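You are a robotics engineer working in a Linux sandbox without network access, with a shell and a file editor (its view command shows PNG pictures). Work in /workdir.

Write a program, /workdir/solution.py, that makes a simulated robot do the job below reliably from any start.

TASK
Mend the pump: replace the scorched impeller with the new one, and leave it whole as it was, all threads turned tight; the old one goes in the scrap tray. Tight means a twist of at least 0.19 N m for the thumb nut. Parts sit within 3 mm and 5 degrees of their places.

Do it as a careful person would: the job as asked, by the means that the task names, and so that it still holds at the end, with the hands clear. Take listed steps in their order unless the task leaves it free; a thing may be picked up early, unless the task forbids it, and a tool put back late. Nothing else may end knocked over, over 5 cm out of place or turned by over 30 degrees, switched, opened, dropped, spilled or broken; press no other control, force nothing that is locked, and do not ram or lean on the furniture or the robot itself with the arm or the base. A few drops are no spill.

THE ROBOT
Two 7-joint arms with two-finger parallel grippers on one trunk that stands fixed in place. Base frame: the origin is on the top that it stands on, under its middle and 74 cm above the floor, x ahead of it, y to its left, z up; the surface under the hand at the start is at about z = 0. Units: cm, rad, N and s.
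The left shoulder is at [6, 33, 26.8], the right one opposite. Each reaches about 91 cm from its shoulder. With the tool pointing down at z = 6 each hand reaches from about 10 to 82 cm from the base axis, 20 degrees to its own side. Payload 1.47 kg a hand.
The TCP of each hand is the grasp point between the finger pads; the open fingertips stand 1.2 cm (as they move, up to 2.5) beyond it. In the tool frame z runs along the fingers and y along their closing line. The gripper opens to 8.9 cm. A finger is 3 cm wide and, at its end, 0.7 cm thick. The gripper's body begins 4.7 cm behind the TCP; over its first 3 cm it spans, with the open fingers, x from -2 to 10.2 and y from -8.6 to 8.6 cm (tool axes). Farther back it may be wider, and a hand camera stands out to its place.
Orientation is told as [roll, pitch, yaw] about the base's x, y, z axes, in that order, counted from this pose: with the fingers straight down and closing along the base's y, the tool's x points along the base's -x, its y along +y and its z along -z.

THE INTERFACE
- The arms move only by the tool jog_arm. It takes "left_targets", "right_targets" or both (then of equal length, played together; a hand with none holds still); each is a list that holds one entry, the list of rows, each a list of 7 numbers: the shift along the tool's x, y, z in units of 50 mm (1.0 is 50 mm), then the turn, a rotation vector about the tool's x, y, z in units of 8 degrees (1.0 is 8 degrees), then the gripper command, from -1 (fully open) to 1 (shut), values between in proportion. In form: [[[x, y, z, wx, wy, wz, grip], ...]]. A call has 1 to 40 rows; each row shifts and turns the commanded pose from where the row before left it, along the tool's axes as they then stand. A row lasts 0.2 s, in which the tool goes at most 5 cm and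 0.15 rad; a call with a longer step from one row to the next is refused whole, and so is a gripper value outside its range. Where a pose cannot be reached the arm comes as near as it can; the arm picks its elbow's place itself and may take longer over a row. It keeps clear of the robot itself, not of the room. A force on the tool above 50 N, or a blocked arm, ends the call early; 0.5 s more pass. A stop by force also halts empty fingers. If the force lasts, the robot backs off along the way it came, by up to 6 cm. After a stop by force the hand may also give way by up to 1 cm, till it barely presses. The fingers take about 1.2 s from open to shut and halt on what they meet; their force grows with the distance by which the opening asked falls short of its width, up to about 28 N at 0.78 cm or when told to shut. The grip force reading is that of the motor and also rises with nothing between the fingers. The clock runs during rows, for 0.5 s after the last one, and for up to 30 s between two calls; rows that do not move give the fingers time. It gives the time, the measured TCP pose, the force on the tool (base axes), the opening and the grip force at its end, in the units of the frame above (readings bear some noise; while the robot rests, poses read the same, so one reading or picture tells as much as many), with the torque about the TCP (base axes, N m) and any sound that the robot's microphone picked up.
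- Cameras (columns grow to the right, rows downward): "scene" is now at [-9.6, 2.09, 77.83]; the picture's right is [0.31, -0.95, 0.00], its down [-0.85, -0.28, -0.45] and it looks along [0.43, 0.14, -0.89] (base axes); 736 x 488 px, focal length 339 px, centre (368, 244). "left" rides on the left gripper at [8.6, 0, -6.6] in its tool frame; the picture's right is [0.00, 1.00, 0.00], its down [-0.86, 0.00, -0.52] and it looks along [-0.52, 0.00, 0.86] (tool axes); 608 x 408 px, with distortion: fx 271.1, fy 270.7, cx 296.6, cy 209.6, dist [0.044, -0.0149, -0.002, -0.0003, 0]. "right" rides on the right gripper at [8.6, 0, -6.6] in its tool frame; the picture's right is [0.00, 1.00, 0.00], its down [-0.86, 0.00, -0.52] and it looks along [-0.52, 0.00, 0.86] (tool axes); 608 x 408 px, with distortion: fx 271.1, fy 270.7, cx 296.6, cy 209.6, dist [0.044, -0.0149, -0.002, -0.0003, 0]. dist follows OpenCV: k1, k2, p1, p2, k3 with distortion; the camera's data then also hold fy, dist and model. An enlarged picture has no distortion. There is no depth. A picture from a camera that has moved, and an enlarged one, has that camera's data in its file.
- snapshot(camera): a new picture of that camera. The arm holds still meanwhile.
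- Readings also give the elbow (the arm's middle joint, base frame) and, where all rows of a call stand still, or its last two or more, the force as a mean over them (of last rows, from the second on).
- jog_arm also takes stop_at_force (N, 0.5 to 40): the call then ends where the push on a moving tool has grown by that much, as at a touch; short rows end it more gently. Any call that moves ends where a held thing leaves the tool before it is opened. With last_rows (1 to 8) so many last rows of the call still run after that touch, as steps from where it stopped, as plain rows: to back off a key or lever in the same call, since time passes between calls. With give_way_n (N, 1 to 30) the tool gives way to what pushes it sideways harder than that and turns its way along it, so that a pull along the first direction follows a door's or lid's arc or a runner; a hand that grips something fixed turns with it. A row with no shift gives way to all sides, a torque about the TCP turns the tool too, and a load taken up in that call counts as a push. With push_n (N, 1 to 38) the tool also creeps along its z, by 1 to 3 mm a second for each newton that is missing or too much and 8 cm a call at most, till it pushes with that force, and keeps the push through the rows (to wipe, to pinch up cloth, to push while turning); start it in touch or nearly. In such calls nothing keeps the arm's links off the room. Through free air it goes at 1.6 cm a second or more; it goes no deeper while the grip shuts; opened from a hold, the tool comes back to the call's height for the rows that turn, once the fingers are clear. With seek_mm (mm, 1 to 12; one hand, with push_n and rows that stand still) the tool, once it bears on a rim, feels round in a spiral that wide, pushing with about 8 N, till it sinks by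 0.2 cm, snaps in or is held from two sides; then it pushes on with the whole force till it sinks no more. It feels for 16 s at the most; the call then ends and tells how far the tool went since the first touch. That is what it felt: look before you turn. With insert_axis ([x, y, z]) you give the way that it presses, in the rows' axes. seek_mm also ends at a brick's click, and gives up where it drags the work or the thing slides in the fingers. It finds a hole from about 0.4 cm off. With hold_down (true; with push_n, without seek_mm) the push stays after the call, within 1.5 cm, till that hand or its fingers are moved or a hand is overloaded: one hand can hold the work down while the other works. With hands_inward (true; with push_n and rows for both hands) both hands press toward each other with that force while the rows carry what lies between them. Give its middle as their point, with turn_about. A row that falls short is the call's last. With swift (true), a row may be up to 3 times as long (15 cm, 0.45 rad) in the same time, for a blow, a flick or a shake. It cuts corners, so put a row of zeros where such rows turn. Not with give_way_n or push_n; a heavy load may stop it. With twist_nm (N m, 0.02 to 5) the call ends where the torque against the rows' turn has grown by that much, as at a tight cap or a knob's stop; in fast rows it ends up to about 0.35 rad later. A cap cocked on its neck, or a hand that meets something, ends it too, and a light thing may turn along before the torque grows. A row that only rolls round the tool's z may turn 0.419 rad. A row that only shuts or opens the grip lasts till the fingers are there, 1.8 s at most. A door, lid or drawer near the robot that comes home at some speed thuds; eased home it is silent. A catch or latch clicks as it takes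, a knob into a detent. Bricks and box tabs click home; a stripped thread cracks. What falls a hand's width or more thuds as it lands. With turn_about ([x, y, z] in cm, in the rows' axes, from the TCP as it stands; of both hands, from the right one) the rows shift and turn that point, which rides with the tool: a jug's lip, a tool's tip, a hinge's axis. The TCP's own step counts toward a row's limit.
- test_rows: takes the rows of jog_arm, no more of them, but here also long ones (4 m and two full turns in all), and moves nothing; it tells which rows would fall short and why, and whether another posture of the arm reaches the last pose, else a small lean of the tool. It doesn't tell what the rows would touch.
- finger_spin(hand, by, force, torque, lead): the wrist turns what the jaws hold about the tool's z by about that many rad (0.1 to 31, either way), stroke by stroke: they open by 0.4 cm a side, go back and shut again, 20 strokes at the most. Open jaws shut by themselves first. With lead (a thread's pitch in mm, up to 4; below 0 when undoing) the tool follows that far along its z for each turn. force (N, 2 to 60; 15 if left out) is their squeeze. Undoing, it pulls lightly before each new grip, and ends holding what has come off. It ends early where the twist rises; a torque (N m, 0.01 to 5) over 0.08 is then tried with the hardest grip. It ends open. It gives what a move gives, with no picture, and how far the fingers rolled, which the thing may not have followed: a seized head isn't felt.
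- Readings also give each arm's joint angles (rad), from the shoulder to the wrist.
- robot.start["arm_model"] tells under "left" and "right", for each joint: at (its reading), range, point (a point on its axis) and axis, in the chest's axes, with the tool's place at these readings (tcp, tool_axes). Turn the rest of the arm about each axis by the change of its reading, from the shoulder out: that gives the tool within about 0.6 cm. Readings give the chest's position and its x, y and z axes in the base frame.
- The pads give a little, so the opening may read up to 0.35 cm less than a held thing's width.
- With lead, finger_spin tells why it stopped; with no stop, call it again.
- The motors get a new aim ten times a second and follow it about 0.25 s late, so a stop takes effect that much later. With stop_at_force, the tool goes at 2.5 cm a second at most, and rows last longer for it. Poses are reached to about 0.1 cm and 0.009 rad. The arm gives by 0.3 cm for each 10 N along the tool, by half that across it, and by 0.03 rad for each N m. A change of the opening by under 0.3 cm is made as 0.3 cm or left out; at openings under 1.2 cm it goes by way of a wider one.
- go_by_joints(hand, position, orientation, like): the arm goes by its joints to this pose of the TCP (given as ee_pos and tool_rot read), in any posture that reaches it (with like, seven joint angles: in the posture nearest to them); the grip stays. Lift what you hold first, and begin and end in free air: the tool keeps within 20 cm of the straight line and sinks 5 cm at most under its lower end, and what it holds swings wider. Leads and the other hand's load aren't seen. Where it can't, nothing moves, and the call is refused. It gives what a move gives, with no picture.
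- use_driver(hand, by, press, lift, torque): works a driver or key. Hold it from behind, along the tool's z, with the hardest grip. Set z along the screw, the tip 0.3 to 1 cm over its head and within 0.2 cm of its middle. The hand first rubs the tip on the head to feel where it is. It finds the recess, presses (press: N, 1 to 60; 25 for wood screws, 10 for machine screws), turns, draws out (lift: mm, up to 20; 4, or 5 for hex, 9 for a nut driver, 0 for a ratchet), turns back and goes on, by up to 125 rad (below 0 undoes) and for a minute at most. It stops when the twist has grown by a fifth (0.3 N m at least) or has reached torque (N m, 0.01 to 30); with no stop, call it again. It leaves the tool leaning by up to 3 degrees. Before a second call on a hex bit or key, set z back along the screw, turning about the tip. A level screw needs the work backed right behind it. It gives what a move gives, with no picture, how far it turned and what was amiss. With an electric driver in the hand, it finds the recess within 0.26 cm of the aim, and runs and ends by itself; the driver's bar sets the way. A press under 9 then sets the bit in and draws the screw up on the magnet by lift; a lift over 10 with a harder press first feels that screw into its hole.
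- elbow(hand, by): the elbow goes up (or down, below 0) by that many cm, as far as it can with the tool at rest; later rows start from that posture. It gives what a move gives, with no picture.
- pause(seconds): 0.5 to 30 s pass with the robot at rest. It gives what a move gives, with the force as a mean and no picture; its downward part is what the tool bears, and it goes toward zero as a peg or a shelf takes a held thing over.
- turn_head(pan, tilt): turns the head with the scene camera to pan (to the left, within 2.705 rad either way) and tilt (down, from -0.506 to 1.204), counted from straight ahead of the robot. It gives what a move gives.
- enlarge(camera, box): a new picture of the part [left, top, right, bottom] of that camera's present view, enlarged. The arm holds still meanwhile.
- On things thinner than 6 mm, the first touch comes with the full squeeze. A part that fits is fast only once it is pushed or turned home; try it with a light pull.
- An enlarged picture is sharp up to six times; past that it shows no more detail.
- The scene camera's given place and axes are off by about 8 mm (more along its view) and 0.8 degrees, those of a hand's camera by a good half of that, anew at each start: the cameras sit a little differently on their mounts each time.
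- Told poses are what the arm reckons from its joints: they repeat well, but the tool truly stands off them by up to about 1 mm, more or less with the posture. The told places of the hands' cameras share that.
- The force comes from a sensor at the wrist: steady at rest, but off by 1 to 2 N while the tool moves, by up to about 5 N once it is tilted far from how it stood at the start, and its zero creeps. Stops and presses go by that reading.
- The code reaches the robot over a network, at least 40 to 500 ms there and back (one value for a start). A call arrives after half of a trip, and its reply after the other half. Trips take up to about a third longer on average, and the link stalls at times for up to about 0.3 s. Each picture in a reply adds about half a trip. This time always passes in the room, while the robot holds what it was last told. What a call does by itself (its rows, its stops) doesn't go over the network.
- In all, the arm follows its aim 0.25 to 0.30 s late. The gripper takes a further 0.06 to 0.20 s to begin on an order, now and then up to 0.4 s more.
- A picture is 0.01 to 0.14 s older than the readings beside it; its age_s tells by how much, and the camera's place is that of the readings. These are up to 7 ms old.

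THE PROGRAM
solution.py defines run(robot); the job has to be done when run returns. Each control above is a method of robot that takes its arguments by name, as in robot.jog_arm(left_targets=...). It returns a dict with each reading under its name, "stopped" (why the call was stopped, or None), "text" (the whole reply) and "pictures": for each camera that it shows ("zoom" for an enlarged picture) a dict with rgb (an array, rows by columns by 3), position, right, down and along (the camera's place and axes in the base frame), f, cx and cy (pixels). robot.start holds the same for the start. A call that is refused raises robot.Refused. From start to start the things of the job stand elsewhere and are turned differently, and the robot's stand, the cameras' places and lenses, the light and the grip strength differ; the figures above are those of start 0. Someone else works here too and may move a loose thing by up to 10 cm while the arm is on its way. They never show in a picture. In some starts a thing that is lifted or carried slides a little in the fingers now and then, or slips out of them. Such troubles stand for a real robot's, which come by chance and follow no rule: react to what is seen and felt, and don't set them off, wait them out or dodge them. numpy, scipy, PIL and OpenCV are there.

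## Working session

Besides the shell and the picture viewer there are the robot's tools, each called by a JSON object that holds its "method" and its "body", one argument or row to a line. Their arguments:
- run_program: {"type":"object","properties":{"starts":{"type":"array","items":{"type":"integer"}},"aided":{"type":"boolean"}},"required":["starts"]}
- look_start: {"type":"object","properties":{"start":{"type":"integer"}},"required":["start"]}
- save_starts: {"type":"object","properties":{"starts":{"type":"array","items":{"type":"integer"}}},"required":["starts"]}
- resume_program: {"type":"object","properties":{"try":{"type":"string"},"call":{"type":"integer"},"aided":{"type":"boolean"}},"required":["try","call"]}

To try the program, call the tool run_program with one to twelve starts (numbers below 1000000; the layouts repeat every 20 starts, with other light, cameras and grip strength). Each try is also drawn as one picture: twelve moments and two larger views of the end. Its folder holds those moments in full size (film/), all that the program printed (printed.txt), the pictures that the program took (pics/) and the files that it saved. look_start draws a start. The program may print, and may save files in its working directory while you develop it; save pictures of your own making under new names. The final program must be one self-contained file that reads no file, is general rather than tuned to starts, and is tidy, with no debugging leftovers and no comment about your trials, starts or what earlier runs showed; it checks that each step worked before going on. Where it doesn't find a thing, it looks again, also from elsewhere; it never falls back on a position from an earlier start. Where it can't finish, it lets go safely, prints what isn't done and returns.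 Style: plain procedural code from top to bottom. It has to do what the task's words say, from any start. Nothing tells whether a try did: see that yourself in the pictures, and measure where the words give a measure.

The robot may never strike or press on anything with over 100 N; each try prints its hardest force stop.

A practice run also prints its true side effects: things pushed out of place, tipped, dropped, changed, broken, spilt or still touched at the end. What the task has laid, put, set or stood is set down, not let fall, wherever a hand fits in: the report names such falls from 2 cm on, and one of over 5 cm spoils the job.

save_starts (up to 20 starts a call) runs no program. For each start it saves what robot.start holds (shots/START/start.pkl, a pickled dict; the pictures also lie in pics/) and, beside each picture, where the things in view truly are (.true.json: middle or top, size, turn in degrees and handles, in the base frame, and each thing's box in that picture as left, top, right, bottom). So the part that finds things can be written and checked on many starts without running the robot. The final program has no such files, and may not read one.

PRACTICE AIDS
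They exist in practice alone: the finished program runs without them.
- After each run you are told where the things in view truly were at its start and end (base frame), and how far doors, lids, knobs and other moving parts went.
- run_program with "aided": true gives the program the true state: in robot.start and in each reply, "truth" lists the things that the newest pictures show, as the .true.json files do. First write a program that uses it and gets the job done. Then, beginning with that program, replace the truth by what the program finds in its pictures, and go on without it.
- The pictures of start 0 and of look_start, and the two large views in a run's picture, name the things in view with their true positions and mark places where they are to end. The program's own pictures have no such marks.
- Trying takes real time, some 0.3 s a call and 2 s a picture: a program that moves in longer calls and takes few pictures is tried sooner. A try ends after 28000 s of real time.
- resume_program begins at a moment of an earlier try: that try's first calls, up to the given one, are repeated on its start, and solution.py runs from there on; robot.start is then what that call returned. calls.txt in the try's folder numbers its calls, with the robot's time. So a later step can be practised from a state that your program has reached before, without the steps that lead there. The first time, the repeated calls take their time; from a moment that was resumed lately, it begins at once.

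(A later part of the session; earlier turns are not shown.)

```bash
cd /workdir; cat dev/src/30_vision.py
```

```text
# ---------------------------------------------------------------- pictures

def make_view(camera, picture):
    return SimpleNamespace(
        camera=camera, rgb=np.asarray(picture["rgb"], np.float32), origin=np.array(picture["position"], float),
        axes=np.array([picture["right"], picture["down"], picture["along"]], float).T,
        f=picture["f"], centre=np.array([picture["cx"], picture["cy"]]) - 0.5)


def project(view, mount, points):
    """Pixels of points; mount corrects the camera's given place and axes."""
    axes = view.axes @ Rotation.from_rotvec(mount[3:6]).as_matrix()
    local = (points - view.origin - view.axes @ mount[:3]) @ axes
    return view.centre + view.f * local[..., :2] / np.maximum(local[..., 2:], 0.01)


def look(job, camera, point=None, span=None):
    """An undistorted picture: of span cm round a point, or of all that the camera sees."""
    whole = SimpleNamespace(**vars(job.first_view[camera]))
    size = np.array(whole.rgb.shape[1::-1])
    box = np.array([[0, 0], size])
    if point is not None:
        if camera in HANDS:
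            (place, axes), (first_place, first_axes) = measured_pose(job, camera), job.first_pose[camera]
            whole.origin = place + axes @ first_axes.T @ (whole.origin - first_place)
            whole.axes = axes @ first_axes.T @ whole.axes
        half = size / 2 * np.clip(span * pixels_per_cm(whole, point) / size[1], 1 / 6, 1)
        middle = np.clip(project(whole, job.mount[camera], point), half, size - half)
        box = np.array([middle - half, middle + half])
    reply = call(job, "enlarge", camera=camera, box=[int(round(edge)) for edge in box.ravel()])
    return make_view(camera, reply["pictures"]["zoom"])


def sample(image, pixels, outside=0.0):
    grid = np.clip(pixels, -9, 9999).astype(np.float32).reshape(len(pixels), -1, 2)
    values = cv2.remap(image, grid[..., 0], grid[..., 1], cv2.INTER_LINEAR, borderValue=[outside] * 4)
    return values.reshape(pixels.shape[:-1] + image.shape[2:])


def tones(view):
    """Redness, yellowness and brightness, as logarithms."""
    red, green, blue = cv2.split(np.log(cv2.GaussianBlur(view.rgb, (0, 0), 0.8) + 4))
    return cv2.merge([red - green, green - blue, green])


def learn_wood(job, view):
    """The bench top's colour is this camera's standard for all other colours."""
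    seen = sample(tones(view), project(view, job.mount[view.camera], BENCH[80:190:2, ::2]), np.nan)
    seen = seen[np.isfinite(seen).all(-1)]
    warm = seen[(seen[:, 1] > np.percentile(seen[:, 1], 80) - 0.15)]
    job.wood[view.camera] = np.median(warm, axis=0)


def colours(job, view, points):
    """For each colour, where the view shows it at these points. In a wide view, small black things blur."""
    seen = sample(tones(view), project(view, job.mount[view.camera], points), np.nan)
    red, yellow, light = np.moveaxis(seen - job.wood[view.camera], -1, 0)
    return {"wood": (np.abs(red) < 0.09) & (yellow > -0.15) & (yellow < 0.22) & (light > -1.2),
            "grey": (yellow < -0.13) & (yellow > -0.85) & (red < 0.03) & (light > -0.9),
            "black": (yellow < -0.1) & (red < 0.03) & (light < (-0.4 if view.f > 600 else 0)),
            "brown": (red > 0.09) & (yellow < 0.35),
            "gold": yellow > 0.35}


def disc(radius):
    steps = np.arange(-int(radius / CELL), int(radius / CELL) + 1) * CELL
    return np.hypot(*np.meshgrid(steps, steps)) <= radius


def disc_mean(mask, radius):
    return cv2.filter2D(mask.astype(np.float32), -1, disc(radius) / disc(radius).sum())


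def colour_share(job, view, colour, middle, radius):
    """How much of a level disc shows that colour."""
    points = ring_points([(*middle, radius * share) for share in (0.4, 0.7, 1.0)], 24)
    return colours(job, view, points)[colour].mean()


def patch_scores(mask, radius):
    """How well each cell lies in a round patch of that radius with none of the like around it."""
    inner, outer = radius + 0.8, radius + 2.0
    around = (disc_mean(mask, outer) * outer ** 2 - disc_mean(mask, inner) * inner ** 2) / (outer ** 2 - inner ** 2)
    return disc_mean(mask, radius * 0.85) - 1.3 * around


def spot_part(job, view, kind):
    """Places on the bench or in the tray where a patch has this kind's colour and size, the likeliest first."""
    seen = colours(job, view, BENCH + [0, 0, kind.height * 0.7])
    scores = patch_scores(seen[kind.colour], kind.radius)
    scores *= np.minimum(3 * disc_mean(seen["wood"] | seen["gold"], kind.radius + 2), 1)
    scores = cv2.GaussianBlur(scores, (0, 0), 1.5)
    cells = np.argwhere((scores == maximum_filter(scores, 13)) & (scores > 0.35))
    return [BENCH[i, j] for i, j in sorted(cells, key=lambda cell: -scores[tuple(cell)])]


def bulk_points(kind, tilt, yaw):
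    """Points (cylinder, point, xyz) about a part's waist; tipped, its underside faces heading(yaw)."""
    rings = ring_points([(0, 0, z - kind.waist, radius) for radius, *ends in kind.cylinders for z in ends], 16)
    return rings.reshape(-1, 32, 3) @ Rotation.from_euler("yz", [-tilt, yaw], degrees=True).as_matrix().T


def hidden_cells(eye, cylinders, grid):
    """The cells of a level grid that these cylinders hide from the eye."""
    cell = grid[1, 0, 0] - grid[0, 0, 0]
    image = np.zeros(grid.shape[:2], np.uint8)
    for points in cylinders:
        cast = eye + (points - eye) * (eye[2] - grid[0, 0, 2]) / (eye[2] - points[:, 2:])
        corners = np.rint((cast - grid[0, 0])[:, 1::-1] / cell * 16).astype(np.int32)
        cv2.fillConvexPoly(image, cv2.convexHull(corners), 1, shift=4)
    return image > 0


def resting(place, yaw=0.0, tilt=0, waist=(0, 0, 0), cant=(0, 0, 0), askew=False):
    """How a part rests. place: the floor under its middle. askew: it stands, but not on level ground.
    One that has fallen over is gripped at place + waist by a hand turned by cant, a rotation vector."""
    return dict(place=np.array(place, float), yaw=yaw, tilt=tilt, waist=np.array(waist, float),
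                cant=np.array(cant, float), askew=askew)


def match_shape(job, view, part, near, reach):
    """The way of resting that best covers a patch of the part's colour, or None. Known things are left out."""
    kind, eye = part.kind, view.origin + view.axes @ job.mount[view.camera][:3]
    grid = near + kind.radius / 15 / CELL * (BENCH[:160, :160] - BENCH[80, 80])
    others = [ring_points([(*middle[:2], z, radius + 0.1) for z in ends], 16).reshape(-1, 3)
              for middle, radius, *ends in solids(job, part)]
    free = ~hidden_cells(eye, others, grid) & (read_map(job.headroom, grid) > 0)
    mask = binary_fill_holes(binary_closing(colours(job, view, grid)[kind.colour], iterations=2))
    mask = binary_opening(mask & free, iterations=2)
    cores, count = label(binary_opening(mask, disc(4.5 * CELL)))
    poses = [(tilt, yaw) for tilt in kind.tilts for yaw in range(0, 360 if tilt % 180 else 1, 5)]
    best, found = 0.78, None
    for patch in (binary_dilation(cores == index, iterations=6, mask=mask) for index in range(1, count + 1)):
        if not 300 < patch.sum() < 2500 or apart(grid[patch].mean(0), near) > kind.radius + reach:
            continue
        for tilt, yaw in poses:
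            points = bulk_points(kind, tilt, yaw)
            place, waist = grid[patch].mean(0), [0, 0, -points[..., 2].min()]
            for _ in range(3):
                hidden = hidden_cells(eye, points + place + waist, grid) & free
                shift = grid[patch].mean(0) - grid[hidden if hidden.any() else patch].mean(0)
                place = place + shift * (1 - waist[2] / (eye[2] - near[2]))
            overlap = (hidden & patch).sum() / (hidden | patch).sum()
            if overlap > best:
                best, found = overlap, resting(place, yaw, tilt, waist)
    trace("shape", best, found and (found["tilt"], found["yaw"], found["place"]))
    return found


def spot_pump(job, view):
    """Middle and yaw of the likeliest triangle of brass knobs, or None."""
    knobs = patch_scores(colours(job, view, BENCH + [0, 0, 12.9])["gold"], 1.25)
    knobs = maximum_filter(disc_mean(knobs, 0.5), 3)
    best, found = 0.0, None
    for yaw in range(0, 120, 4):
        shifts = [np.rint(-STUD_RADIUS / CELL * heading(yaw + turn)[:2]).astype(int) for turn in (0, 120, 240)]
        three = np.array([np.roll(knobs, shift, (0, 1)) for shift in shifts])
        scores = cv2.GaussianBlur((three.mean(0) + three.min(0) - np.maximum(knobs, 0)) / 2, (0, 0), 1)
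        if scores.max() > max(best, 0.35):
            best, found = scores.max(), (BENCH.reshape(-1, 3)[scores.argmax()], yaw)
    return found


def spot_tray(job, view):
    """The yellow tray's middle and the yaw of its long side, or None unless the view shows nearly all of it."""
    mask = colours(job, view, BENCH + [0, 0, 2.0])["gold"]
    mask = binary_opening(binary_fill_holes(binary_closing(mask, disc(0.4))), disc(1.6))
    patches, count = label(mask)
    for index in range(1, count + 1):
        cells = np.argwhere(patches == index).astype(np.float32)
        middle, sides, angle = cv2.minAreaRect(cells)
        short, long = sorted(np.array(sides) * CELL)
        if 9.5 < short < 13.5 and 11.5 < long < 16 and len(cells) > 0.75 * sides[0] * sides[1]:
            return BENCH[0, 0] + at_height(middle, 0) * CELL, angle + 90 * (sides[1] > sides[0])
    return None


# ---------------------------------------------------------------- fitting round edges

def ring_points(rings, count=48):
    """Points (ring, point, xyz) on level rings given as (x, y, z, radius)."""
    angles = np.linspace(0, 2 * np.pi, count, endpoint=False)
    circle = np.stack([np.cos(angles), np.sin(angles), 0 * angles], -1)
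    rings = np.array(rings, float)
    return rings[:, None, :3] + rings[:, None, 3:] * circle


def part_points(kind, studs=()):
    """A part's round edges about its underside's middle; with studs, the cover's holes as well."""
    holes = [(*stud[:2], 0.5, 0.38) for stud in studs]
    return ring_points([(0, 0, z, radius) for radius, z in kind.rings] + holes)


def pump_points(stud_angles):
    knobs = [part_points(NUT) + at_height(STUD_RADIUS * heading(angle), NUT.seat) for angle in stud_angles]
    return np.concatenate([part_points(COVER) + [0, 0, COVER.seat]] + knobs)


def pose_at(place=(0, 0, 0), yaw=0.0, tilt=0.0, towards=0.0):
    """x, y, z, yaw, and the x and y of a rotation vector that tilts the part's top towards a heading."""
    return np.array([*place, yaw, *tilt * heading(towards + 90)[:2]], float)


def posed(points, pose):
    turn = Rotation.from_rotvec([*pose[4:], 0], degrees=True) * Rotation.from_euler("z", pose[3], degrees=True)
    return points @ turn.as_matrix().T + pose[:3]


def normals(pixels):
    along = np.roll(pixels, -1, -2) - np.roll(pixels, 1, -2)
    return along[..., ::-1] * [1, -1] / np.maximum(np.linalg.norm(along, axis=-1, keepdims=True), 1e-6)


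def pixels_per_cm(view, point):
    return view.f / max((point - view.origin) @ view.axes[:, 2], 1.0)


def best_match(view, mount, points, poses, reach):
    """The one of these poses, shifted by reach at most, at which most of the rings lie along edges."""
    scale = pixels_per_cm(view, posed(points[0], poses[0]).mean(0))
    step = max(reach / 22, 1.5 / scale)
    smooth = cv2.GaussianBlur(np.sqrt(view.rgb), (0, 0), 0.6 * step * scale)
    slopes = [cv2.Sobel(smooth, cv2.CV_32F, *order) * step * scale / 8 for order in ((1, 0), (0, 1))]
    steps = step * np.arange(-int(reach / step), int(reach / step) + 1)
    shifts = np.array([(x, y, 0) for x in steps for y in steps if math.hypot(x, y) <= reach])
    best, found = -1.0, None
    for pose in poses:
        across = normals(project(view, mount, posed(points, pose)))[:, ::2, None, :]
        pixels = project(view, mount, posed(points[:, ::2], pose) + shifts[:, None, None])
        dx, dy = (sample(slope, pixels) for slope in slopes)
        on = np.linalg.norm(dx * across[..., 0] + dy * across[..., 1], axis=-1)
        off = np.linalg.norm(dy * across[..., 0] - dx * across[..., 1], axis=-1)
        scores = (np.maximum(on - off, 0) / (on + off + 0.2)).mean((1, 2))
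        if scores.max() > best:
            best, found = scores.max(), pose + pose_at(shifts[scores.argmax()])
    return found


def nearest_edges(view, pixels, window):
    """For each pixel of a ring: the strongest edge across it, its direction and whether there is one."""
    across = normals(pixels)
    offsets = np.arange(-window - 0.5, window + 0.51, 0.25)
    smooth = cv2.GaussianBlur(np.sqrt(view.rgb), (0, 0), 0.8)
    profile = sample(smooth, pixels[..., None, :] + across[..., None, :] * offsets[:, None], np.nan)
    slope = np.linalg.norm(profile[..., 4:, :] - profile[..., :-4, :], axis=-1)
    inside = np.isfinite(slope).all(-1)
    slope, offsets = np.nan_to_num(slope), offsets[2:-2]
    top, strength = slope.argmax(-1), slope.max(-1)
    weights = np.maximum(slope - 0.7 * strength[..., None], 0) * (np.abs(offsets - offsets[top][..., None]) < 1.6)
    shift = (weights * offsets).sum(-1) / (weights.sum(-1) + 1e-9)
    real = inside & (strength > 0.2) & (top > 0) & (top < len(offsets) - 1)
    return pixels + across * shift[..., None], across, real


def fit_edges(views, outline, values, spread, scale):
    """Changes the values, each by about its spread at most, till outline(view, values) lies on
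    the edges. Gives them with the share of the outline that then does."""
    first = np.array(values, float)
    for window in np.maximum(np.array([0.13, 0.1, 0.08]) * scale, [3, 2.5, 2]):
        edges = [nearest_edges(view, outline(view, values), window) for view in views]

        def misfit(change):
            gaps = [((outline(view, first + change * spread) - edge) * across).sum(-1)[real]
                    for view, (edge, across, real) in zip(views, edges)]
            softened = np.concatenate(gaps) / (window / 4)
            return np.concatenate([np.sign(softened) * np.sqrt(np.log1p(softened ** 2)), change])

        values = first + spread * least_squares(misfit, (values - first) / spread, max_nfev=12).x
    gaps = [np.abs(((outline(view, values) - edge) * across).sum(-1))
            for view, (edge, across, _) in zip(views, edges)]
    return values, np.mean([real & (gap < 0.6 * window) for gap, (_, _, real) in zip(gaps, edges)])


def fit_pose(job, view, points, pose, shift, rise, turn=0.0, tilt=0.0):
    """Refines a pose within about these limits."""
    mount, spread = job.mount[view.camera], np.maximum([shift, shift, rise, turn, tilt, tilt], 1e-6)
    return fit_edges([view], lambda view, values: project(view, mount, posed(points, values)),
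                     pose, spread, pixels_per_cm(view, posed(points[0], pose).mean(0)))


def fit_pump(job, views, middle, yaw):
    """Finds the pump's middle, its studs' angles and the hand camera's true mount, all at once."""
    angles = yaw + np.array([0.0, 120.0, 240.0])
    points = pump_points(angles)
    targets = []
    for view in views:
        poses = [pose_at(at_height(middle, z)) for z in (-0.6, 0, 0.6)]
        pose = fit_pose(job, view, points[:4], best_match(view, job.mount["right"], points[:4], poses, 2.0), 1, 1)[0]
        targets.append(project(view, job.mount["right"], posed(points[:4], pose)))

    def outline(view, values):
        return project(view, values[:6], pump_points(values[8:]) + at_height(values[6:8], 0))

    def misfit(change):
        gaps = [outline(view, first + change * spread)[:4] - target for view, target in zip(views, targets)]
        return np.concatenate([np.ravel(gaps) / 10, change])

    first = np.array([*job.mount["right"], *middle[:2], *angles])
    spread = np.array([0.3] * 3 + [0.006] * 3 + [1.0] * 2 + [5.0] * 3)
    values = first + spread * least_squares(misfit, 0 * first, loss="soft_l1", f_scale=0.3).x
    for index, angle in enumerate(angles):
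        knob = at_height(values[6:8], NUT.seat) + STUD_RADIUS * heading(angle)
        knob = best_match(views[0], values[:6], part_points(NUT), [pose_at(knob)], 1.2)
        values[8 + index] = math.degrees(math.atan2(*(knob[:2] - values[6:8])[::-1]))
    return fit_edges(views, outline, values, spread, pixels_per_cm(views[-1], at_height(middle, 12)))


def stud_offsets(job):
    return np.array([at_height(nut.home - job.pump.place, 0) for nut in job.nuts])


def match_raised_cover(job, view, near, reach):
    """How the cover rests when it stands on something near this place, told by its inlet's mouth; or None."""
    mouth, fits = ring_points([(0, 0, 0, radius) for radius, _ in COVER.rings[:2]]), []
    for tilt, towards in [(0, 0)] + [(22, towards) for towards in range(0, 360, 60)]:
        poses = [pose_at(near + [0, 0, z], 0, tilt, towards) for z in np.arange(3.5, 7.1, 0.7)]
        pose = fit_pose(job, view, mouth, best_match(view, job.mount[view.camera], mouth, poses, reach), 0.5, 1, 0, 15)[0]
        fits.append(fit_pose(job, view, mouth, pose, 0.5, 1, 0, 15))
    pose, share = max(fits, key=lambda fit: fit[1])
    trace("raised cover", pose, share)
    place = posed(np.array([0, 0, -1.1]), pose) - [0, 0, COVER.height - 1.1]
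    return resting(place, askew=True) if share > 0.7 and np.hypot(*pose[4:]) < 40 and place[2] > -0.5 else None


def match_overturned_cover(job, view, near, reach):
    """How the cover rests when it lies upside down near this place, or None. Its highest ear is its waist."""
    mount, studs, fits = job.mount[view.camera], stud_offsets(job), []
    rim = ring_points([(0, 0, 0, radius) for radius in COVER_RIM])
    ears = ring_points([(*stud, radius) for stud in studs for radius in COVER_EAR])
    for (tilt, height), side in itertools.product(COVER_OVERTURNED, (0, 120, 240)):
        poses = [pose_at(near + [0, 0, height], 0, tilt, side + turn) for turn in range(0, 120, 8)]
        pose = fit_pose(job, view, rim, best_match(view, mount, rim, poses, reach), 0.5, 0.5, 0, 10)[0]
        pose = best_match(view, mount, ears, [pose + pose_at(yaw=yaw) for yaw in range(0, 360, 3)], 0.2)
        for _ in range(2):
            pose, share = fit_pose(job, view, np.concatenate([rim, ears]), pose, 0.5, 0.5, 3, 5)
        sight = (view.origin - pose[:3]) / np.linalg.norm(view.origin - pose[:3])
        facing = sight @ (pose[:3] - posed(np.array([0, 0, 1]), pose))
        fits.append((pose, share * (facing > 0.2 and np.hypot(*pose[4:]) > 110)))
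    pose, share = max(fits, key=lambda fit: fit[1])
    trace("overturned cover", pose, share)
    if share < 0.7:
        return None
    stud = max(studs, key=lambda stud: posed(stud, pose)[2])
    across = posed(np.cross(stud, [0, 0, 1]), pose) - pose[:3]
    yaw = math.degrees(math.atan2(-across[0], across[1]))
    if heading(yaw) @ (posed(stud, pose) - pose[:3]) > 0:
        yaw, across = yaw + 180, -across
    place = at_height(pose, near[2])
    return resting(place, yaw, round(np.hypot(*pose[4:])) % 180 or 179, posed(1.1 * stud + [0, 0, COVER.waist], pose) - place,
                   math.asin(across[2] / STUD_RADIUS) * heading(yaw))
```

```bash
cd /workdir; cat dev/src/40_room.py
```

```text
# ---------------------------------------------------------------- room on the bench

def apart(points, middle):
    return np.linalg.norm((np.asarray(points) - middle)[..., :2], axis=-1)


def footprints(job, ignore=None):
    """(middle, radius) of the pump and the parts on the bench, but for the one ignored."""
    things = [job.pump] + [part for part in job.parts if part.where == "bench"]
    return [(thing.place, thing.kind.reach) for thing in things if thing is not ignore and thing.place is not None]


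def outside_tray(job, points):
    """How far outside the tray's walls points lie; below zero for those inside."""
    if job.tray.place is None:
        return np.full(np.shape(points)[:-1], math.inf)
    local = (points - job.tray.place) @ Rotation.from_euler("z", job.tray.yaw, degrees=True).as_matrix()
    return (np.abs(local[..., :2]) - TRAY.half_sides).max(-1)


def on_floor(job, point):
    return at_height(point, TRAY.floor if outside_tray(job, point) < 0 else 0)


def large_patches(mask):
    patches = label(mask)[0]
    return mask & (np.bincount(patches.ravel())[patches] * CELL ** 2 > 60)


def add_to_map(job, view):
    """Whatever isn't bare bench or a known thing is in the way, and counts as tall if it is large and broad.
    job.room and job.headroom are the distances from the low and from the tall part of that.
    A hand's camera can see under what leans at the back, so it only maps the front."""
    trusted = (BENCH[..., 0] < 40) | (view.camera == "scene")
    job.bare |= large_patches(colours(job, view, BENCH)["wood"]) & trusted | (outside_tray(job, BENCH) < 2.5)
    for middle, radius in footprints(job):
        job.bare |= apart(BENCH, middle) < radius + 1.5
    taken = disc_mean(job.bare, 0.8) < 0.5
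    tall = large_patches(binary_opening(taken, disc(2.5)))
    job.room, job.headroom = ((distance_transform_edt(~mask) - distance_transform_edt(mask)) * CELL
                              for mask in (taken & ~tall, tall))


def read_map(distances, points):
    return sample(distances, (points - BENCH[0, 0])[..., 1::-1] / CELL)


def survey(job, camera):
    """A wide view, which also goes into the map and tells where the tray is now."""
    view = look(job, camera, np.array([24.0, 14.0, 0.0]), 75) if camera == "scene" else look(job, camera)
    if camera not in job.wood:
        learn_wood(job, view)
    job.tray.place, job.tray.yaw = spot_tray(job, view) or (job.tray.place, job.tray.yaw)
    add_to_map(job, view)
    return view


def cover_arms(job):
    """Where the cover's ears and outlet lie, told from its middle; the outlet is in the widest gap."""
    studs = stud_offsets(job)
    between = min((one + other for one, other in itertools.combinations(studs, 2)), key=np.linalg.norm)
    outlet = [radius * between / np.linalg.norm(between) for radius in (4.2, 5.4, 6.6)]
    return np.array([*studs, *0.8 * studs, *outlet])


def solids(job, ignore):
    """(middle, radius, bottom, top) of upright cylinders that make up the pump and the parts.
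    With the pump, the parts in it are ignored as well."""
    if job.pump.place is None:
        return []
    found, arms = [], cover_arms(job)
    if ignore is not job.pump:
        yaw = math.degrees(math.atan2(arms[-1, 1], arms[-1, 0])) + PLATE.turn_from_outlet
        found += [(job.pump.place + 4.4 * heading(yaw + turn), 1.5, 0, PLATE.height) for turn in (45, 135, 225, 315)]
        found += [(job.pump.place, radius, 0, top)
                  for radius, top in ((PLATE.half_side, PLATE.height), (PUMP.radius, COVER.seat), (0.3, PUMP.shaft))]
        found += [(job.pump.place + arm, 0.95, COVER.seat - 0.8, COVER.rim) for arm in arms[:6]]
    for part in job.parts:
        if part is ignore or part.place is None or (part.where == "pump" and ignore is job.pump):
            continue
        z = part.place[2]
        if part.tilt:
            found.append((part.place, part.kind.reach + 0.8, z, z + part.waist[2] + part.kind.radius))
            continue
        found += [(part.place, radius, z + low, z + high) for radius, low, high in part.kind.cylinders]
        if part is job.cover:
            found += [(arm, 0.95, z, z + 1.6) for arm in posed(arms, pose_at(part.place, part.yaw))]
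    return found


@functools.cache
def hand_points(opening):
    """Points on the fingers, the gripper's body and the wrist, in the tool's axes."""
    half = opening / 2
    # z, half the width along x, and from where to where it spans along y
    sections = np.array([(-28, 3.5, 0, 3.5), (-14, 3.5, 0, 3.5), (-9, 4, 0, 5), (-7, 3, 0, 8.6), (-4.7, 2, 0, 8.6),
                         (-4.6, 2, half, 8.6), (-0.5, 1.7, half, half + 2.3), (2.5, 1.5, half, half + 0.8)])
    points = [(x, y, z) for x in (6, 10.2) for y in (-3, 0, 3) for z in (-4.7, -9)]
    for z in [*range(-28, -9, 3), -9, -7, *np.linspace(-4.7, 2.5, 8)]:
        wide, inner, outer = (np.interp(z, sections[:, 0], column) for column in sections.T[1:])
        points += [(x, y * side, z) for x in (-wide, 0, wide) for y in np.linspace(inner, outer, 4) for side in (1, -1)]
    return np.array(points)


def clearance(job, place, axes, opening, ignore):
    """The least gap between the things around and the hand, on its way down and along its fingers to this pose.
    The map takes what leans back for upright, so reaching a little into that counts as a narrow gap."""
    way = [place - back * axes[:, 2] + [0, 0, up] for back, up in ((0, 0), (3, 0), (6, 0), (6, 3), (6, 6), (6, 9))]
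    points = np.concatenate([point + hand_points(opening) @ axes.T for point in way])
    z = points[:, 2]
    walls = outside_tray(job, points) * np.sign(outside_tray(job, place)) - 0.7
    tall = read_map(job.headroom, points)[z < TALLEST_THING]
    gaps = [np.maximum(tall - 1, (tall + 2.5) / 8), np.maximum(walls, z - TRAY.height),
            np.maximum(read_map(job.room, points), z - LOW_THING)]
    gaps += [np.max([apart(points, middle) - radius, bottom - z, z - top], 0)
             for middle, radius, bottom, top in solids(job, ignore)]
    return np.concatenate(gaps).min()


def tip_depth(axes):
    """How far the shut fingers' lowest corner lies under the TCP."""
    return 1.5 * abs(axes[2, 0]) - 2.5 * axes[2, 2]


def opening_for(hand, part):
    """Wider where the part's place is known less well, but for the overturned cover's narrow ear."""
    if part.tilt and part.kind is COVER:
        return COVER.opening
    return part.kind.opening + 1.6 * bool(part.tilt or part.askew or hand == "left")


def grasp_pose(part, base, yaw, lean):
    """The TCP's place and axes to hold a part that rests on base, with the fingertips clear of the floor.
    The pads bear 1.5 cm beyond the TCP. A fallen part is held deeper, and the bush at their edge."""
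    axes = Rotation.from_rotvec(part.cant).as_matrix() @ tool_axes(yaw, lean)
    if part.tilt:
        place = base + part.waist + axes @ [0.7 * (part.kind is BUSH), 0, -0.8]
    else:
        place = base + [0, 0, part.kind.grasp - 1.5] - 1.5 * axes[:, 2]
    too_low = max(base[2] + tip_depth(axes) + 0.25 - place[2], 0)
    return place + too_low * (axes[:, 2] / axes[2, 2] if part.tilt and lean < 50 else np.array([0, 0, 1])), axes


def station_gap(job, hand, part, base, ignore, yaw, lean):
    """The hand's clearance when it holds a part on base; endless below zero if the arm can't do that.
    A strong lean must not straighten the wrist, and the strongest ones have to go sideways."""
    distance, swing = polar(job, hand, base)[0], abs(swing_at(job, hand, base, yaw))
    least, most = (74, 106) if lean > 50 else (74 * (lean > 30 and distance < 48), MAX_SWING)
    if not least <= swing <= most or distance > 73 + abs(lean) / 3 or base[1] < LEAST_Y[hand]:
        return -math.inf
    return clearance(job, *grasp_pose(part, base, yaw, lean), opening_for(hand, part), ignore)


def roomy_yaws(job, hand, part, stations, least_gap, yaws):
    """Those yaws at which the hand has room to hold the part at every station, the best first.
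    A station is (base, thing to ignore, turn added to the yaw, lean)."""
    first, options = stations[0][0], []
    for yaw in polar(job, hand, first)[1] + np.arange(30, 331, 15) if yaws is None else yaws:
        gap = min(station_gap(job, hand, part, base, ignore, yaw + turn, lean) for base, ignore, turn, lean in stations)
        if gap > least_gap:
            options.append((min(gap, 4) - abs(swing_at(job, hand, first, yaw) - present_swing(job, hand)) / 400, yaw))
    return [yaw for _, yaw in sorted(options, reverse=True)]


def choose_yaw(job, hand, part, stations, least_gap=0.1, yaws=None):
    """The best roomy yaw with which the arm reaches every station, or None."""
    for yaw in roomy_yaws(job, hand, part, stations, least_gap, yaws):
        routes = (route(job, hand, grasp_pose(part, base, yaw + turn, lean)[0], yaw + turn, lean)
                  for base, _, turn, lean in stations)
        if all(can_reach(job, hand, poses) for poses in routes):
            return yaw
    return None


def spots_between(job, things, part, hands):
    """Places between these things that suit the part and these hands, the roomiest and nearest first."""
    gaps = [job.room, job.headroom, outside_tray(job, BENCH) - 1]
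    gaps += [apart(BENCH, middle) - radius for middle, radius in things]
    gap = np.min(gaps, 0) - part.kind.reach
    from_pump = apart(BENCH, job.pump.place)
    from_shoulder = {hand: apart(BENCH, at_height(job.shoulder[hand], 0)) for hand in HANDS}
    headroom = np.min([job.headroom, from_pump - PUMP.reach] + [far - 14 for far in from_shoulder.values()], 0)
    merit = 2 * np.minimum(gap, 5) + np.minimum(headroom, 12) - apart(BENCH, part.place) / 6
    usable = (gap > 0.5) & (BENCH[..., 0] > 6) & (BENCH[..., 0] < 46)
    for hand in hands:
        usable &= (from_shoulder[hand] > 26) & (from_shoulder[hand] < 66) & (BENCH[..., 1] > LEAST_Y[hand] + 3)
    spots = []
    while usable.any() and len(spots) < 50:
        spots.append(BENCH[usable][merit[usable].argmax()])
        usable &= apart(BENCH, spots[-1]) > 4
    return spots


def free_spots(job, part, hands):
    """Places to set the held part down; last of all the one it came from.
    While the cover has yet to come off, the best place for it is kept free."""
    view = survey(job, "scene")
    things = footprints(job, part)
    things += [(place, kind.radius) for kind in (NUT, BUSH, NEW_IMPELLER) for place in spot_part(job, view, kind)]
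    if job.cover.where == job.old.where == "pump":
        things += [(spot, COVER.reach) for spot in spots_between(job, things, job.cover, ["right"])[:1]]
    return spots_between(job, things, part, hands) + [part.place] * int(part.place[2] < TRAY.floor)


def views_around(job):
    """Wide views from one place after another, for as long as the caller goes on looking."""
    yield survey(job, "scene")
    for hand, place in LOOKOUTS:
        rest(job, OTHER[hand])
        for swing in (140, -140):
            poses = route(job, hand, place, swing + polar(job, hand, place)[1] - 180)[:-1]
            if can_reach(job, hand, poses):
                follow(job, hand, poses)
                yield survey(job, hand)
    for hand in HANDS:
        rest(job, hand)
    yield survey(job, "scene")
```

```bash
cd /workdir; cat dev/src/50_parts.py
```

```text
# ---------------------------------------------------------------- finding, taking and setting down

def outline_of(job, part):
    return part_points(part.kind, stud_offsets(job) if part is job.cover else ())


def look_at(job, hand, part, base, reach):
    return look(job, hand, base + [0, 0, part.kind.height * 0.7], 2 * (part.kind.reach + reach) + 2)


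def fit_standing(job, view, part, base, reach, rise=0.0, upside_down=False):
    """The pose of the part as it stands within reach and rise of base, and the share of its edges that are seen.
    To a camera whose mount isn't measured, it may seem to stand higher or lower than it does."""
    kind, mount, keyed = part.kind, job.mount[view.camera], part is job.cover
    if upside_down:
        points = rings = ring_points([(0, 0, kind.height - z, radius) for radius, z, _ in [BORE] + kind.cylinders])
    else:
        points = outline_of(job, part)
        rings = ring_points([(0, 0, z, radius) for radius, z in kind.rings + [kind.cylinders[-1][:2]]])
    rise = max(rise, 0 if mount.any() else 0.8)
    pose = best_match(view, mount, rings, [pose_at(base + [0, 0, z]) for z in np.arange(-rise, rise + 0.1, 0.4)], reach)
    if keyed:
        pose = best_match(view, mount, points[-3:], [pose + pose_at(yaw=yaw) for yaw in range(-180, 180)], 0.1)
    pose, share = fit_pose(job, view, points, pose, 0.5, rise, 3 * keyed)
    colour = colour_share(job, view, kind.colour, pose[:3] + [0, 0, kind.height], kind.radius * 0.7)
    trace("sight", part.name, "down" if upside_down else "", pose[:4], share, colour)
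    return pose_at(pose[:3] if mount.any() else at_height(pose, base[2]), pose[3]), share * (keyed or colour > 0.25)


def is_another(job, part, place):
    """Whether another part is known to be there that could be taken for this one; any bore looks black."""
    return any(apart(place, other.place) < other.kind.radius for other in job.parts
               if other is not part and other.where == "bench" and other.place is not None
               and part.kind.colour in (other.kind.colour, "black"))


def find_near(job, hand, part, base, reach):
    """Whether the part is within reach of base; if so, it is noted how it rests there.
    Its round edges tell when it stands; where they leave doubt, other ways to rest are tried.
    An impeller that fits none of them well is handled as if it lay upside down."""
    kind, view = part.kind, look_at(job, hand, part, base, reach)
    fits = {tilt: fit_standing(job, view, part, base, reach, 1.2 * (base[2] > 1), tilt > 0)
            for tilt in kind.tilts if tilt % 180 == 0}
    tilt = max(fits, key=lambda tilt: fits[tilt][1])
    pose, share = fits[tilt]
    found = resting(pose[:3], pose[3], tilt, [0, 0, kind.height - kind.waist], askew=base[2] > 1)
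    if kind is COVER and share < 0.5:
        found = match_overturned_cover(job, view, base, reach + 2) if base[2] < 1 else None
        found = found or match_raised_cover(job, view, base, reach + 2)
    elif kind is not COVER and share < 0.7:
        shape = match_shape(job, view, part, base, reach)
        if shape is not None and shape["tilt"] % 180:
            found = shape
        elif shape is not None and share < 0.4 and kind.radius > 2:
            found = resting(shape["place"], 0, 180, [0, 0, kind.height - kind.waist])
        elif share < (0.64 if shape is None else 0.4):
            found = None
    if found is None or (kind is BUSH and is_another(job, part, found["place"])):
        return False
    vars(part).update(found)
    return True


def likely_places(job, part):
    """Where the part was last; then where views from ever farther off show something like it.
    The cover may also have come to rest on the pump."""
    last = job.pump.place if part.place is None else part.place
    on_pump = [at_height(job.pump.place, PUMP.rim)] * (part is job.cover)
    if part.place is not None:
        yield on_pump[0] if on_pump and last[2] < 1 and apart(last, job.pump.place) < 4 else last
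    nearby = (survey(job, hand) for hand in HANDS if apart(job.aim[hand][0], last) < 15)
    for view in itertools.chain(nearby, views_around(job)):
        places = [on_floor(job, place) for place in spot_part(job, view, part.kind)
                  if apart(place, job.pump.place) > 4 and apart(place, last) < 45 and not is_another(job, part, place)]
        yield from sorted(places, key=lambda place: apart(place, last) > 15)[:3]
        yield from on_pump * int(apart(last, job.pump.place) < 20)


def hover(job, point, wanted):
    """Brings the wanted hand, or else the other one, high over a point. Gives that hand, or None.
    It stays nearer the pump where it would come close to something unknown or to the bench's far end."""
    inwards = (job.pump.place - point) / max(apart(point, job.pump.place), 14)
    for shift, hand in itertools.product((0, 7, 14), (wanted, OTHER[wanted])):
        place = at_height(point + shift * inwards, 0)
        distance, bearing = polar(job, hand, place)
        if not 20 < distance < 72 or place[1] < LEAST_Y[hand]:
            continue
        if read_map(job.headroom, place[None])[0] < 3 or place[0] > BENCH[job.bare][:, 0].max() - 12:
            continue
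        rest(job, OTHER[hand])
        swing = present_swing(job, hand)
        for swing in (np.clip(swing, -150, 150), math.copysign(150, swing)):
            poses = route(job, hand, place, swing + bearing - 180)[:-1]
            if can_reach(job, hand, poses):
                break
        follow(job, hand, poses)
        if apart(job.aim[hand][0], place) < 6:
            survey(job, hand)
            return hand
    return None


def locate(job, part, wanted):
    """Finds a loose part from above and notes how it rests."""
    for guess in likely_places(job, part):
        hand = hover(job, guess, wanted)
        if hand and find_near(job, hand, part, guess, 3.8 if guess[2] > 5 else 2.5):
            return
    raise Unfinished(f"the {part.name} was not found")


def ways_to_take(part):
    """Leans, each with the yaws that suit the part (None: any), the best first."""
    if part.tilt % 180 == 0:
        return [(lean, None) for lean in ((part.kind.tipping[0],) if part.tilt else ()) + LEANS]
    turns = [(0, 180)] if part.kind is COVER else [(0, 180), (90, -90), range(15, 360, 30)]
    return [(part.kind.tipping[0], [part.yaw])] + [(lean, np.add(part.yaw, some)) for lean in LEANS for some in turns]


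def approach(job, part, wanted, passed_over, least_gaps):
    """Brings a hand close to a loose part, if possible the wanted one, upright and with room to spare.
    It passes over so many ways that seem to do. Gives the hand with its yaw and lean, or None."""
    for least_gap, hand, (lean, yaws) in itertools.product(least_gaps, (wanted, OTHER[wanted]), ways_to_take(part)):
        stations = [(part.place, part, 0, lean)]
        if part is job.cover and hand == "right" and not (lean or part.tilt or part.askew):
            stations.append((part.home, job.pump, -part.yaw, 0))
        if not roomy_yaws(job, hand, part, stations, least_gap, yaws):
            continue
        rest(job, OTHER[hand])
        if lean:
            rest(job, hand)
        job.opening[hand] = opening_for(hand, part)
        yaw = choose_yaw(job, hand, part, stations, least_gap, yaws)
        passed_over -= yaw is not None
        if yaw is None or passed_over >= 0:
            continue
        place, axes = grasp_pose(part, part.place, yaw, lean)
        if get_to(job, hand, place - 6 * axes[:, 2], yaw, lean):
            trace("approach", hand, yaw, lean, part.tilt, station_gap(job, hand, part, part.place, part, yaw, lean))
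            if hand not in job.wood:
                survey(job, hand)
            return hand, yaw, lean
    return None


def close_on(job, hand, part):
    """Goes in along the fingers and grips the part; notes how it sits in the hand."""
    yaw, lean = tool_angles(job.aim[hand][1])
    place, axes = grasp_pose(part, part.place, yaw, lean)
    move(job, hand, place - 6 * axes[:, 2], axes)
    stopped = move(job, hand, place, step=1, stop_at_force=5)
    if stopped:
        move(job, hand, job.aim[hand][0] - 0.25 * axes[:, 2])
    near = not stopped or (part.where == "bench" and np.linalg.norm(job.aim[hand][0] - place) < 1)
    width = set_fingers(job, hand, 0) if near else 0
    trace("grip", part.name, stopped and np.linalg.norm(job.aim[hand][0] - place), width)
    if not (0.7 if part.tilt else part.kind.width - 0.6) < width < part.kind.width + 1.4:
        let_go(job, hand, part)
        return False
    place, axes = measured_pose(job, hand)
    part.offset = axes.T @ (part.place + part.waist * bool(part.tilt) - place) * [1, 0, 1]
    part.turn, part.gripped_width = wrap(part.yaw - yaw), width
    job.held = hand, part
    return True


def let_go(job, hand, part):
    """Opens the fingers and draws them back clear of the part."""
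    job.held = None
    set_fingers(job, hand, opening_for(hand, part))
    place, axes = job.aim[hand]
    move(job, hand, place - 6 * axes[:, 2], step=2)


def draw_out(job, hand, part, yaw, lean):
    """Draws the held part back the way the hand came, and out from under the pump's lugs."""
    place, axes = job.aim[hand]
    place = place - 6 * axes[:, 2]
    move(job, hand, place, step=1.5)
    distance = apart(part.place, job.pump.place)
    if part.place[2] < 5:
        overlap = max(PUMP.reach + part.kind.reach - distance, 0)
        place = place + at_height(part.place - job.pump.place, 0) * overlap / distance
    move(job, hand, place, tool_axes(yaw, lean), step=1.5)
    part.cant = np.zeros(3)


def make_room(job, part):
    """Looks again at the parts close by this one, which may have been knocked away; if they are
    all still there, it moves the taller ones. Gives whether anything has changed."""
    crowd = [other for other in job.parts if other is not part and other.where == "bench" and other.place is not None
             and apart(other.place, part.place) < other.kind.reach + part.kind.reach + 4]
    for other, place in [(other, other.place) for other in crowd]:
        locate(job, other, "right")
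        if apart(other.place, place) > 1:
            return True
    taller = [other for other in crowd if other.kind.height > part.kind.height]
    for other in taller:
        take_from_bench(job, other, "right")
        set_aside(job, "right", other, ["right"])
    return bool(taller)


def stand_up(job, hand, part, lean):
    """Tips the held part towards upright by leaning the hand over, and sets it down. If the hand
    couldn't take it the right way for that, it lays the part on a free spot where it can."""
    first, last = part.kind.tipping
    turn = part.turn if part.tilt % 180 else 0
    if abs(turn) < 14 and lean == first:
        set_aside(job, hand, part, [hand], [(0, last)])
    else:
        set_aside(job, hand, part, {hand, "right"}, [(0, lean), (turn, first)])


def take_from_bench(job, part, wanted):
    """Ends with the part in the wanted hand. Unless it is scrap, it is held upright, so one that
    rests awkwardly is moved first."""
    misses = 0
    for _ in range(12):
        locate(job, part, wanted)
        way = approach(job, part, wanted, max(misses - 1, 0), (0.5, 0.3, 0.1))
        if way is None and make_room(job, part):
            continue
        way = way or approach(job, part, wanted, max(misses - 1, 0), (-0.1, -0.3))
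        if way is None:
            raise Unfinished(f"no hand can get at the {part.name}")
        (hand, yaw, lean), tilt = way, part.tilt
        if not (tilt or part.askew) and (not find_near(job, hand, part, part.place, 1.5) or part.tilt):
            continue
        misses = 0 if close_on(job, hand, part) else misses + 1
        if misses:
            continue
        draw_out(job, hand, part, yaw, lean)
        if hand == wanted and (part is job.old or not (tilt or lean or part.askew)):
            part.askew |= lean != 0
            return
        if tilt and part is not job.old:
            stand_up(job, hand, part, lean)
        else:
            set_aside(job, hand, part, {hand, wanted}, [(0, lean)])
    raise Unfinished(f"the {part.name} could not be picked up")


def lay_over(job, hand, yaw):
    """Lowers the cover's held ear in an arc round its far edge, which bears on the bench;
    the ear turns between the pads."""
    start, axes = job.aim[hand]
    first = math.asin(min(start[2] / COVER.hang, 1))
    for angle in np.linspace(first, math.asin((tip_depth(axes) + 0.3) / COVER.hang), 8)[1:]:
        place = start + COVER.hang * (math.cos(angle) - math.cos(first)) * heading(yaw)
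        stopped = move(job, hand, at_height(place, COVER.hang * math.sin(angle)), step=0.5, stop_at_force=15)
        trace("lay over", job.aim[hand][0], job.now[hand + "_wrist_force"], stopped)
        if stopped:
            return


def set_down(job, hand, part, base, yaw, lean):
    """Lowers the held part till it touches, and lets go. False if it met something on the way."""
    axes = tool_axes(yaw, lean)
    place = base + [0, 0, part.kind.hang if part.tilt else 0] - axes @ part.offset
    above = place + [0, 0, 1.3 + 2 * part.askew]
    if not get_to(job, hand, above + [0, 0, 4.7], yaw, lean) or move(job, hand, above, step=1, stop_at_force=5):
        return False
    lowest = base[2] + tip_depth(axes) if part.tilt else place[2] - 0.6
    move(job, hand, at_height(place, lowest), step=0.1, stop_at_force=2)
    trace("set down", part.name, job.aim[hand][0][2] - place[2], job.aim[hand][0][2] - tip_depth(axes))
    if part is job.cover and part.tilt and lean == COVER.tipping[1]:
        lay_over(job, hand, yaw)
    part.where, part.place = "bench", base
    let_go(job, hand, part)
    return True


def set_aside(job, hand, part, hands, holds=((0, 0),)):
    """Sets the held part on a free spot that these hands can reach, and sees that it is there.
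    holds: the turn and lean of the hand that sets it down, then of one that is to take it again."""
    spots, lean = free_spots(job, part, hands), holds[0][1]
    for least_gap, spot in itertools.product((2.0, 0.5, 0.1), spots):
        yaw = choose_yaw(job, hand, part, [(spot, part, *hold) for hold in holds], least_gap)
        if yaw is not None and set_down(job, hand, part, spot, yaw, lean):
            if lean > 30:
                rest(job, hand)
            if not part.tilt and (lean > 30 or not find_near(job, hand, part, spot, 1.2)):
                locate(job, part, hand)
            return
    raise Unfinished(f"there is no room to set the {part.name} down")
```

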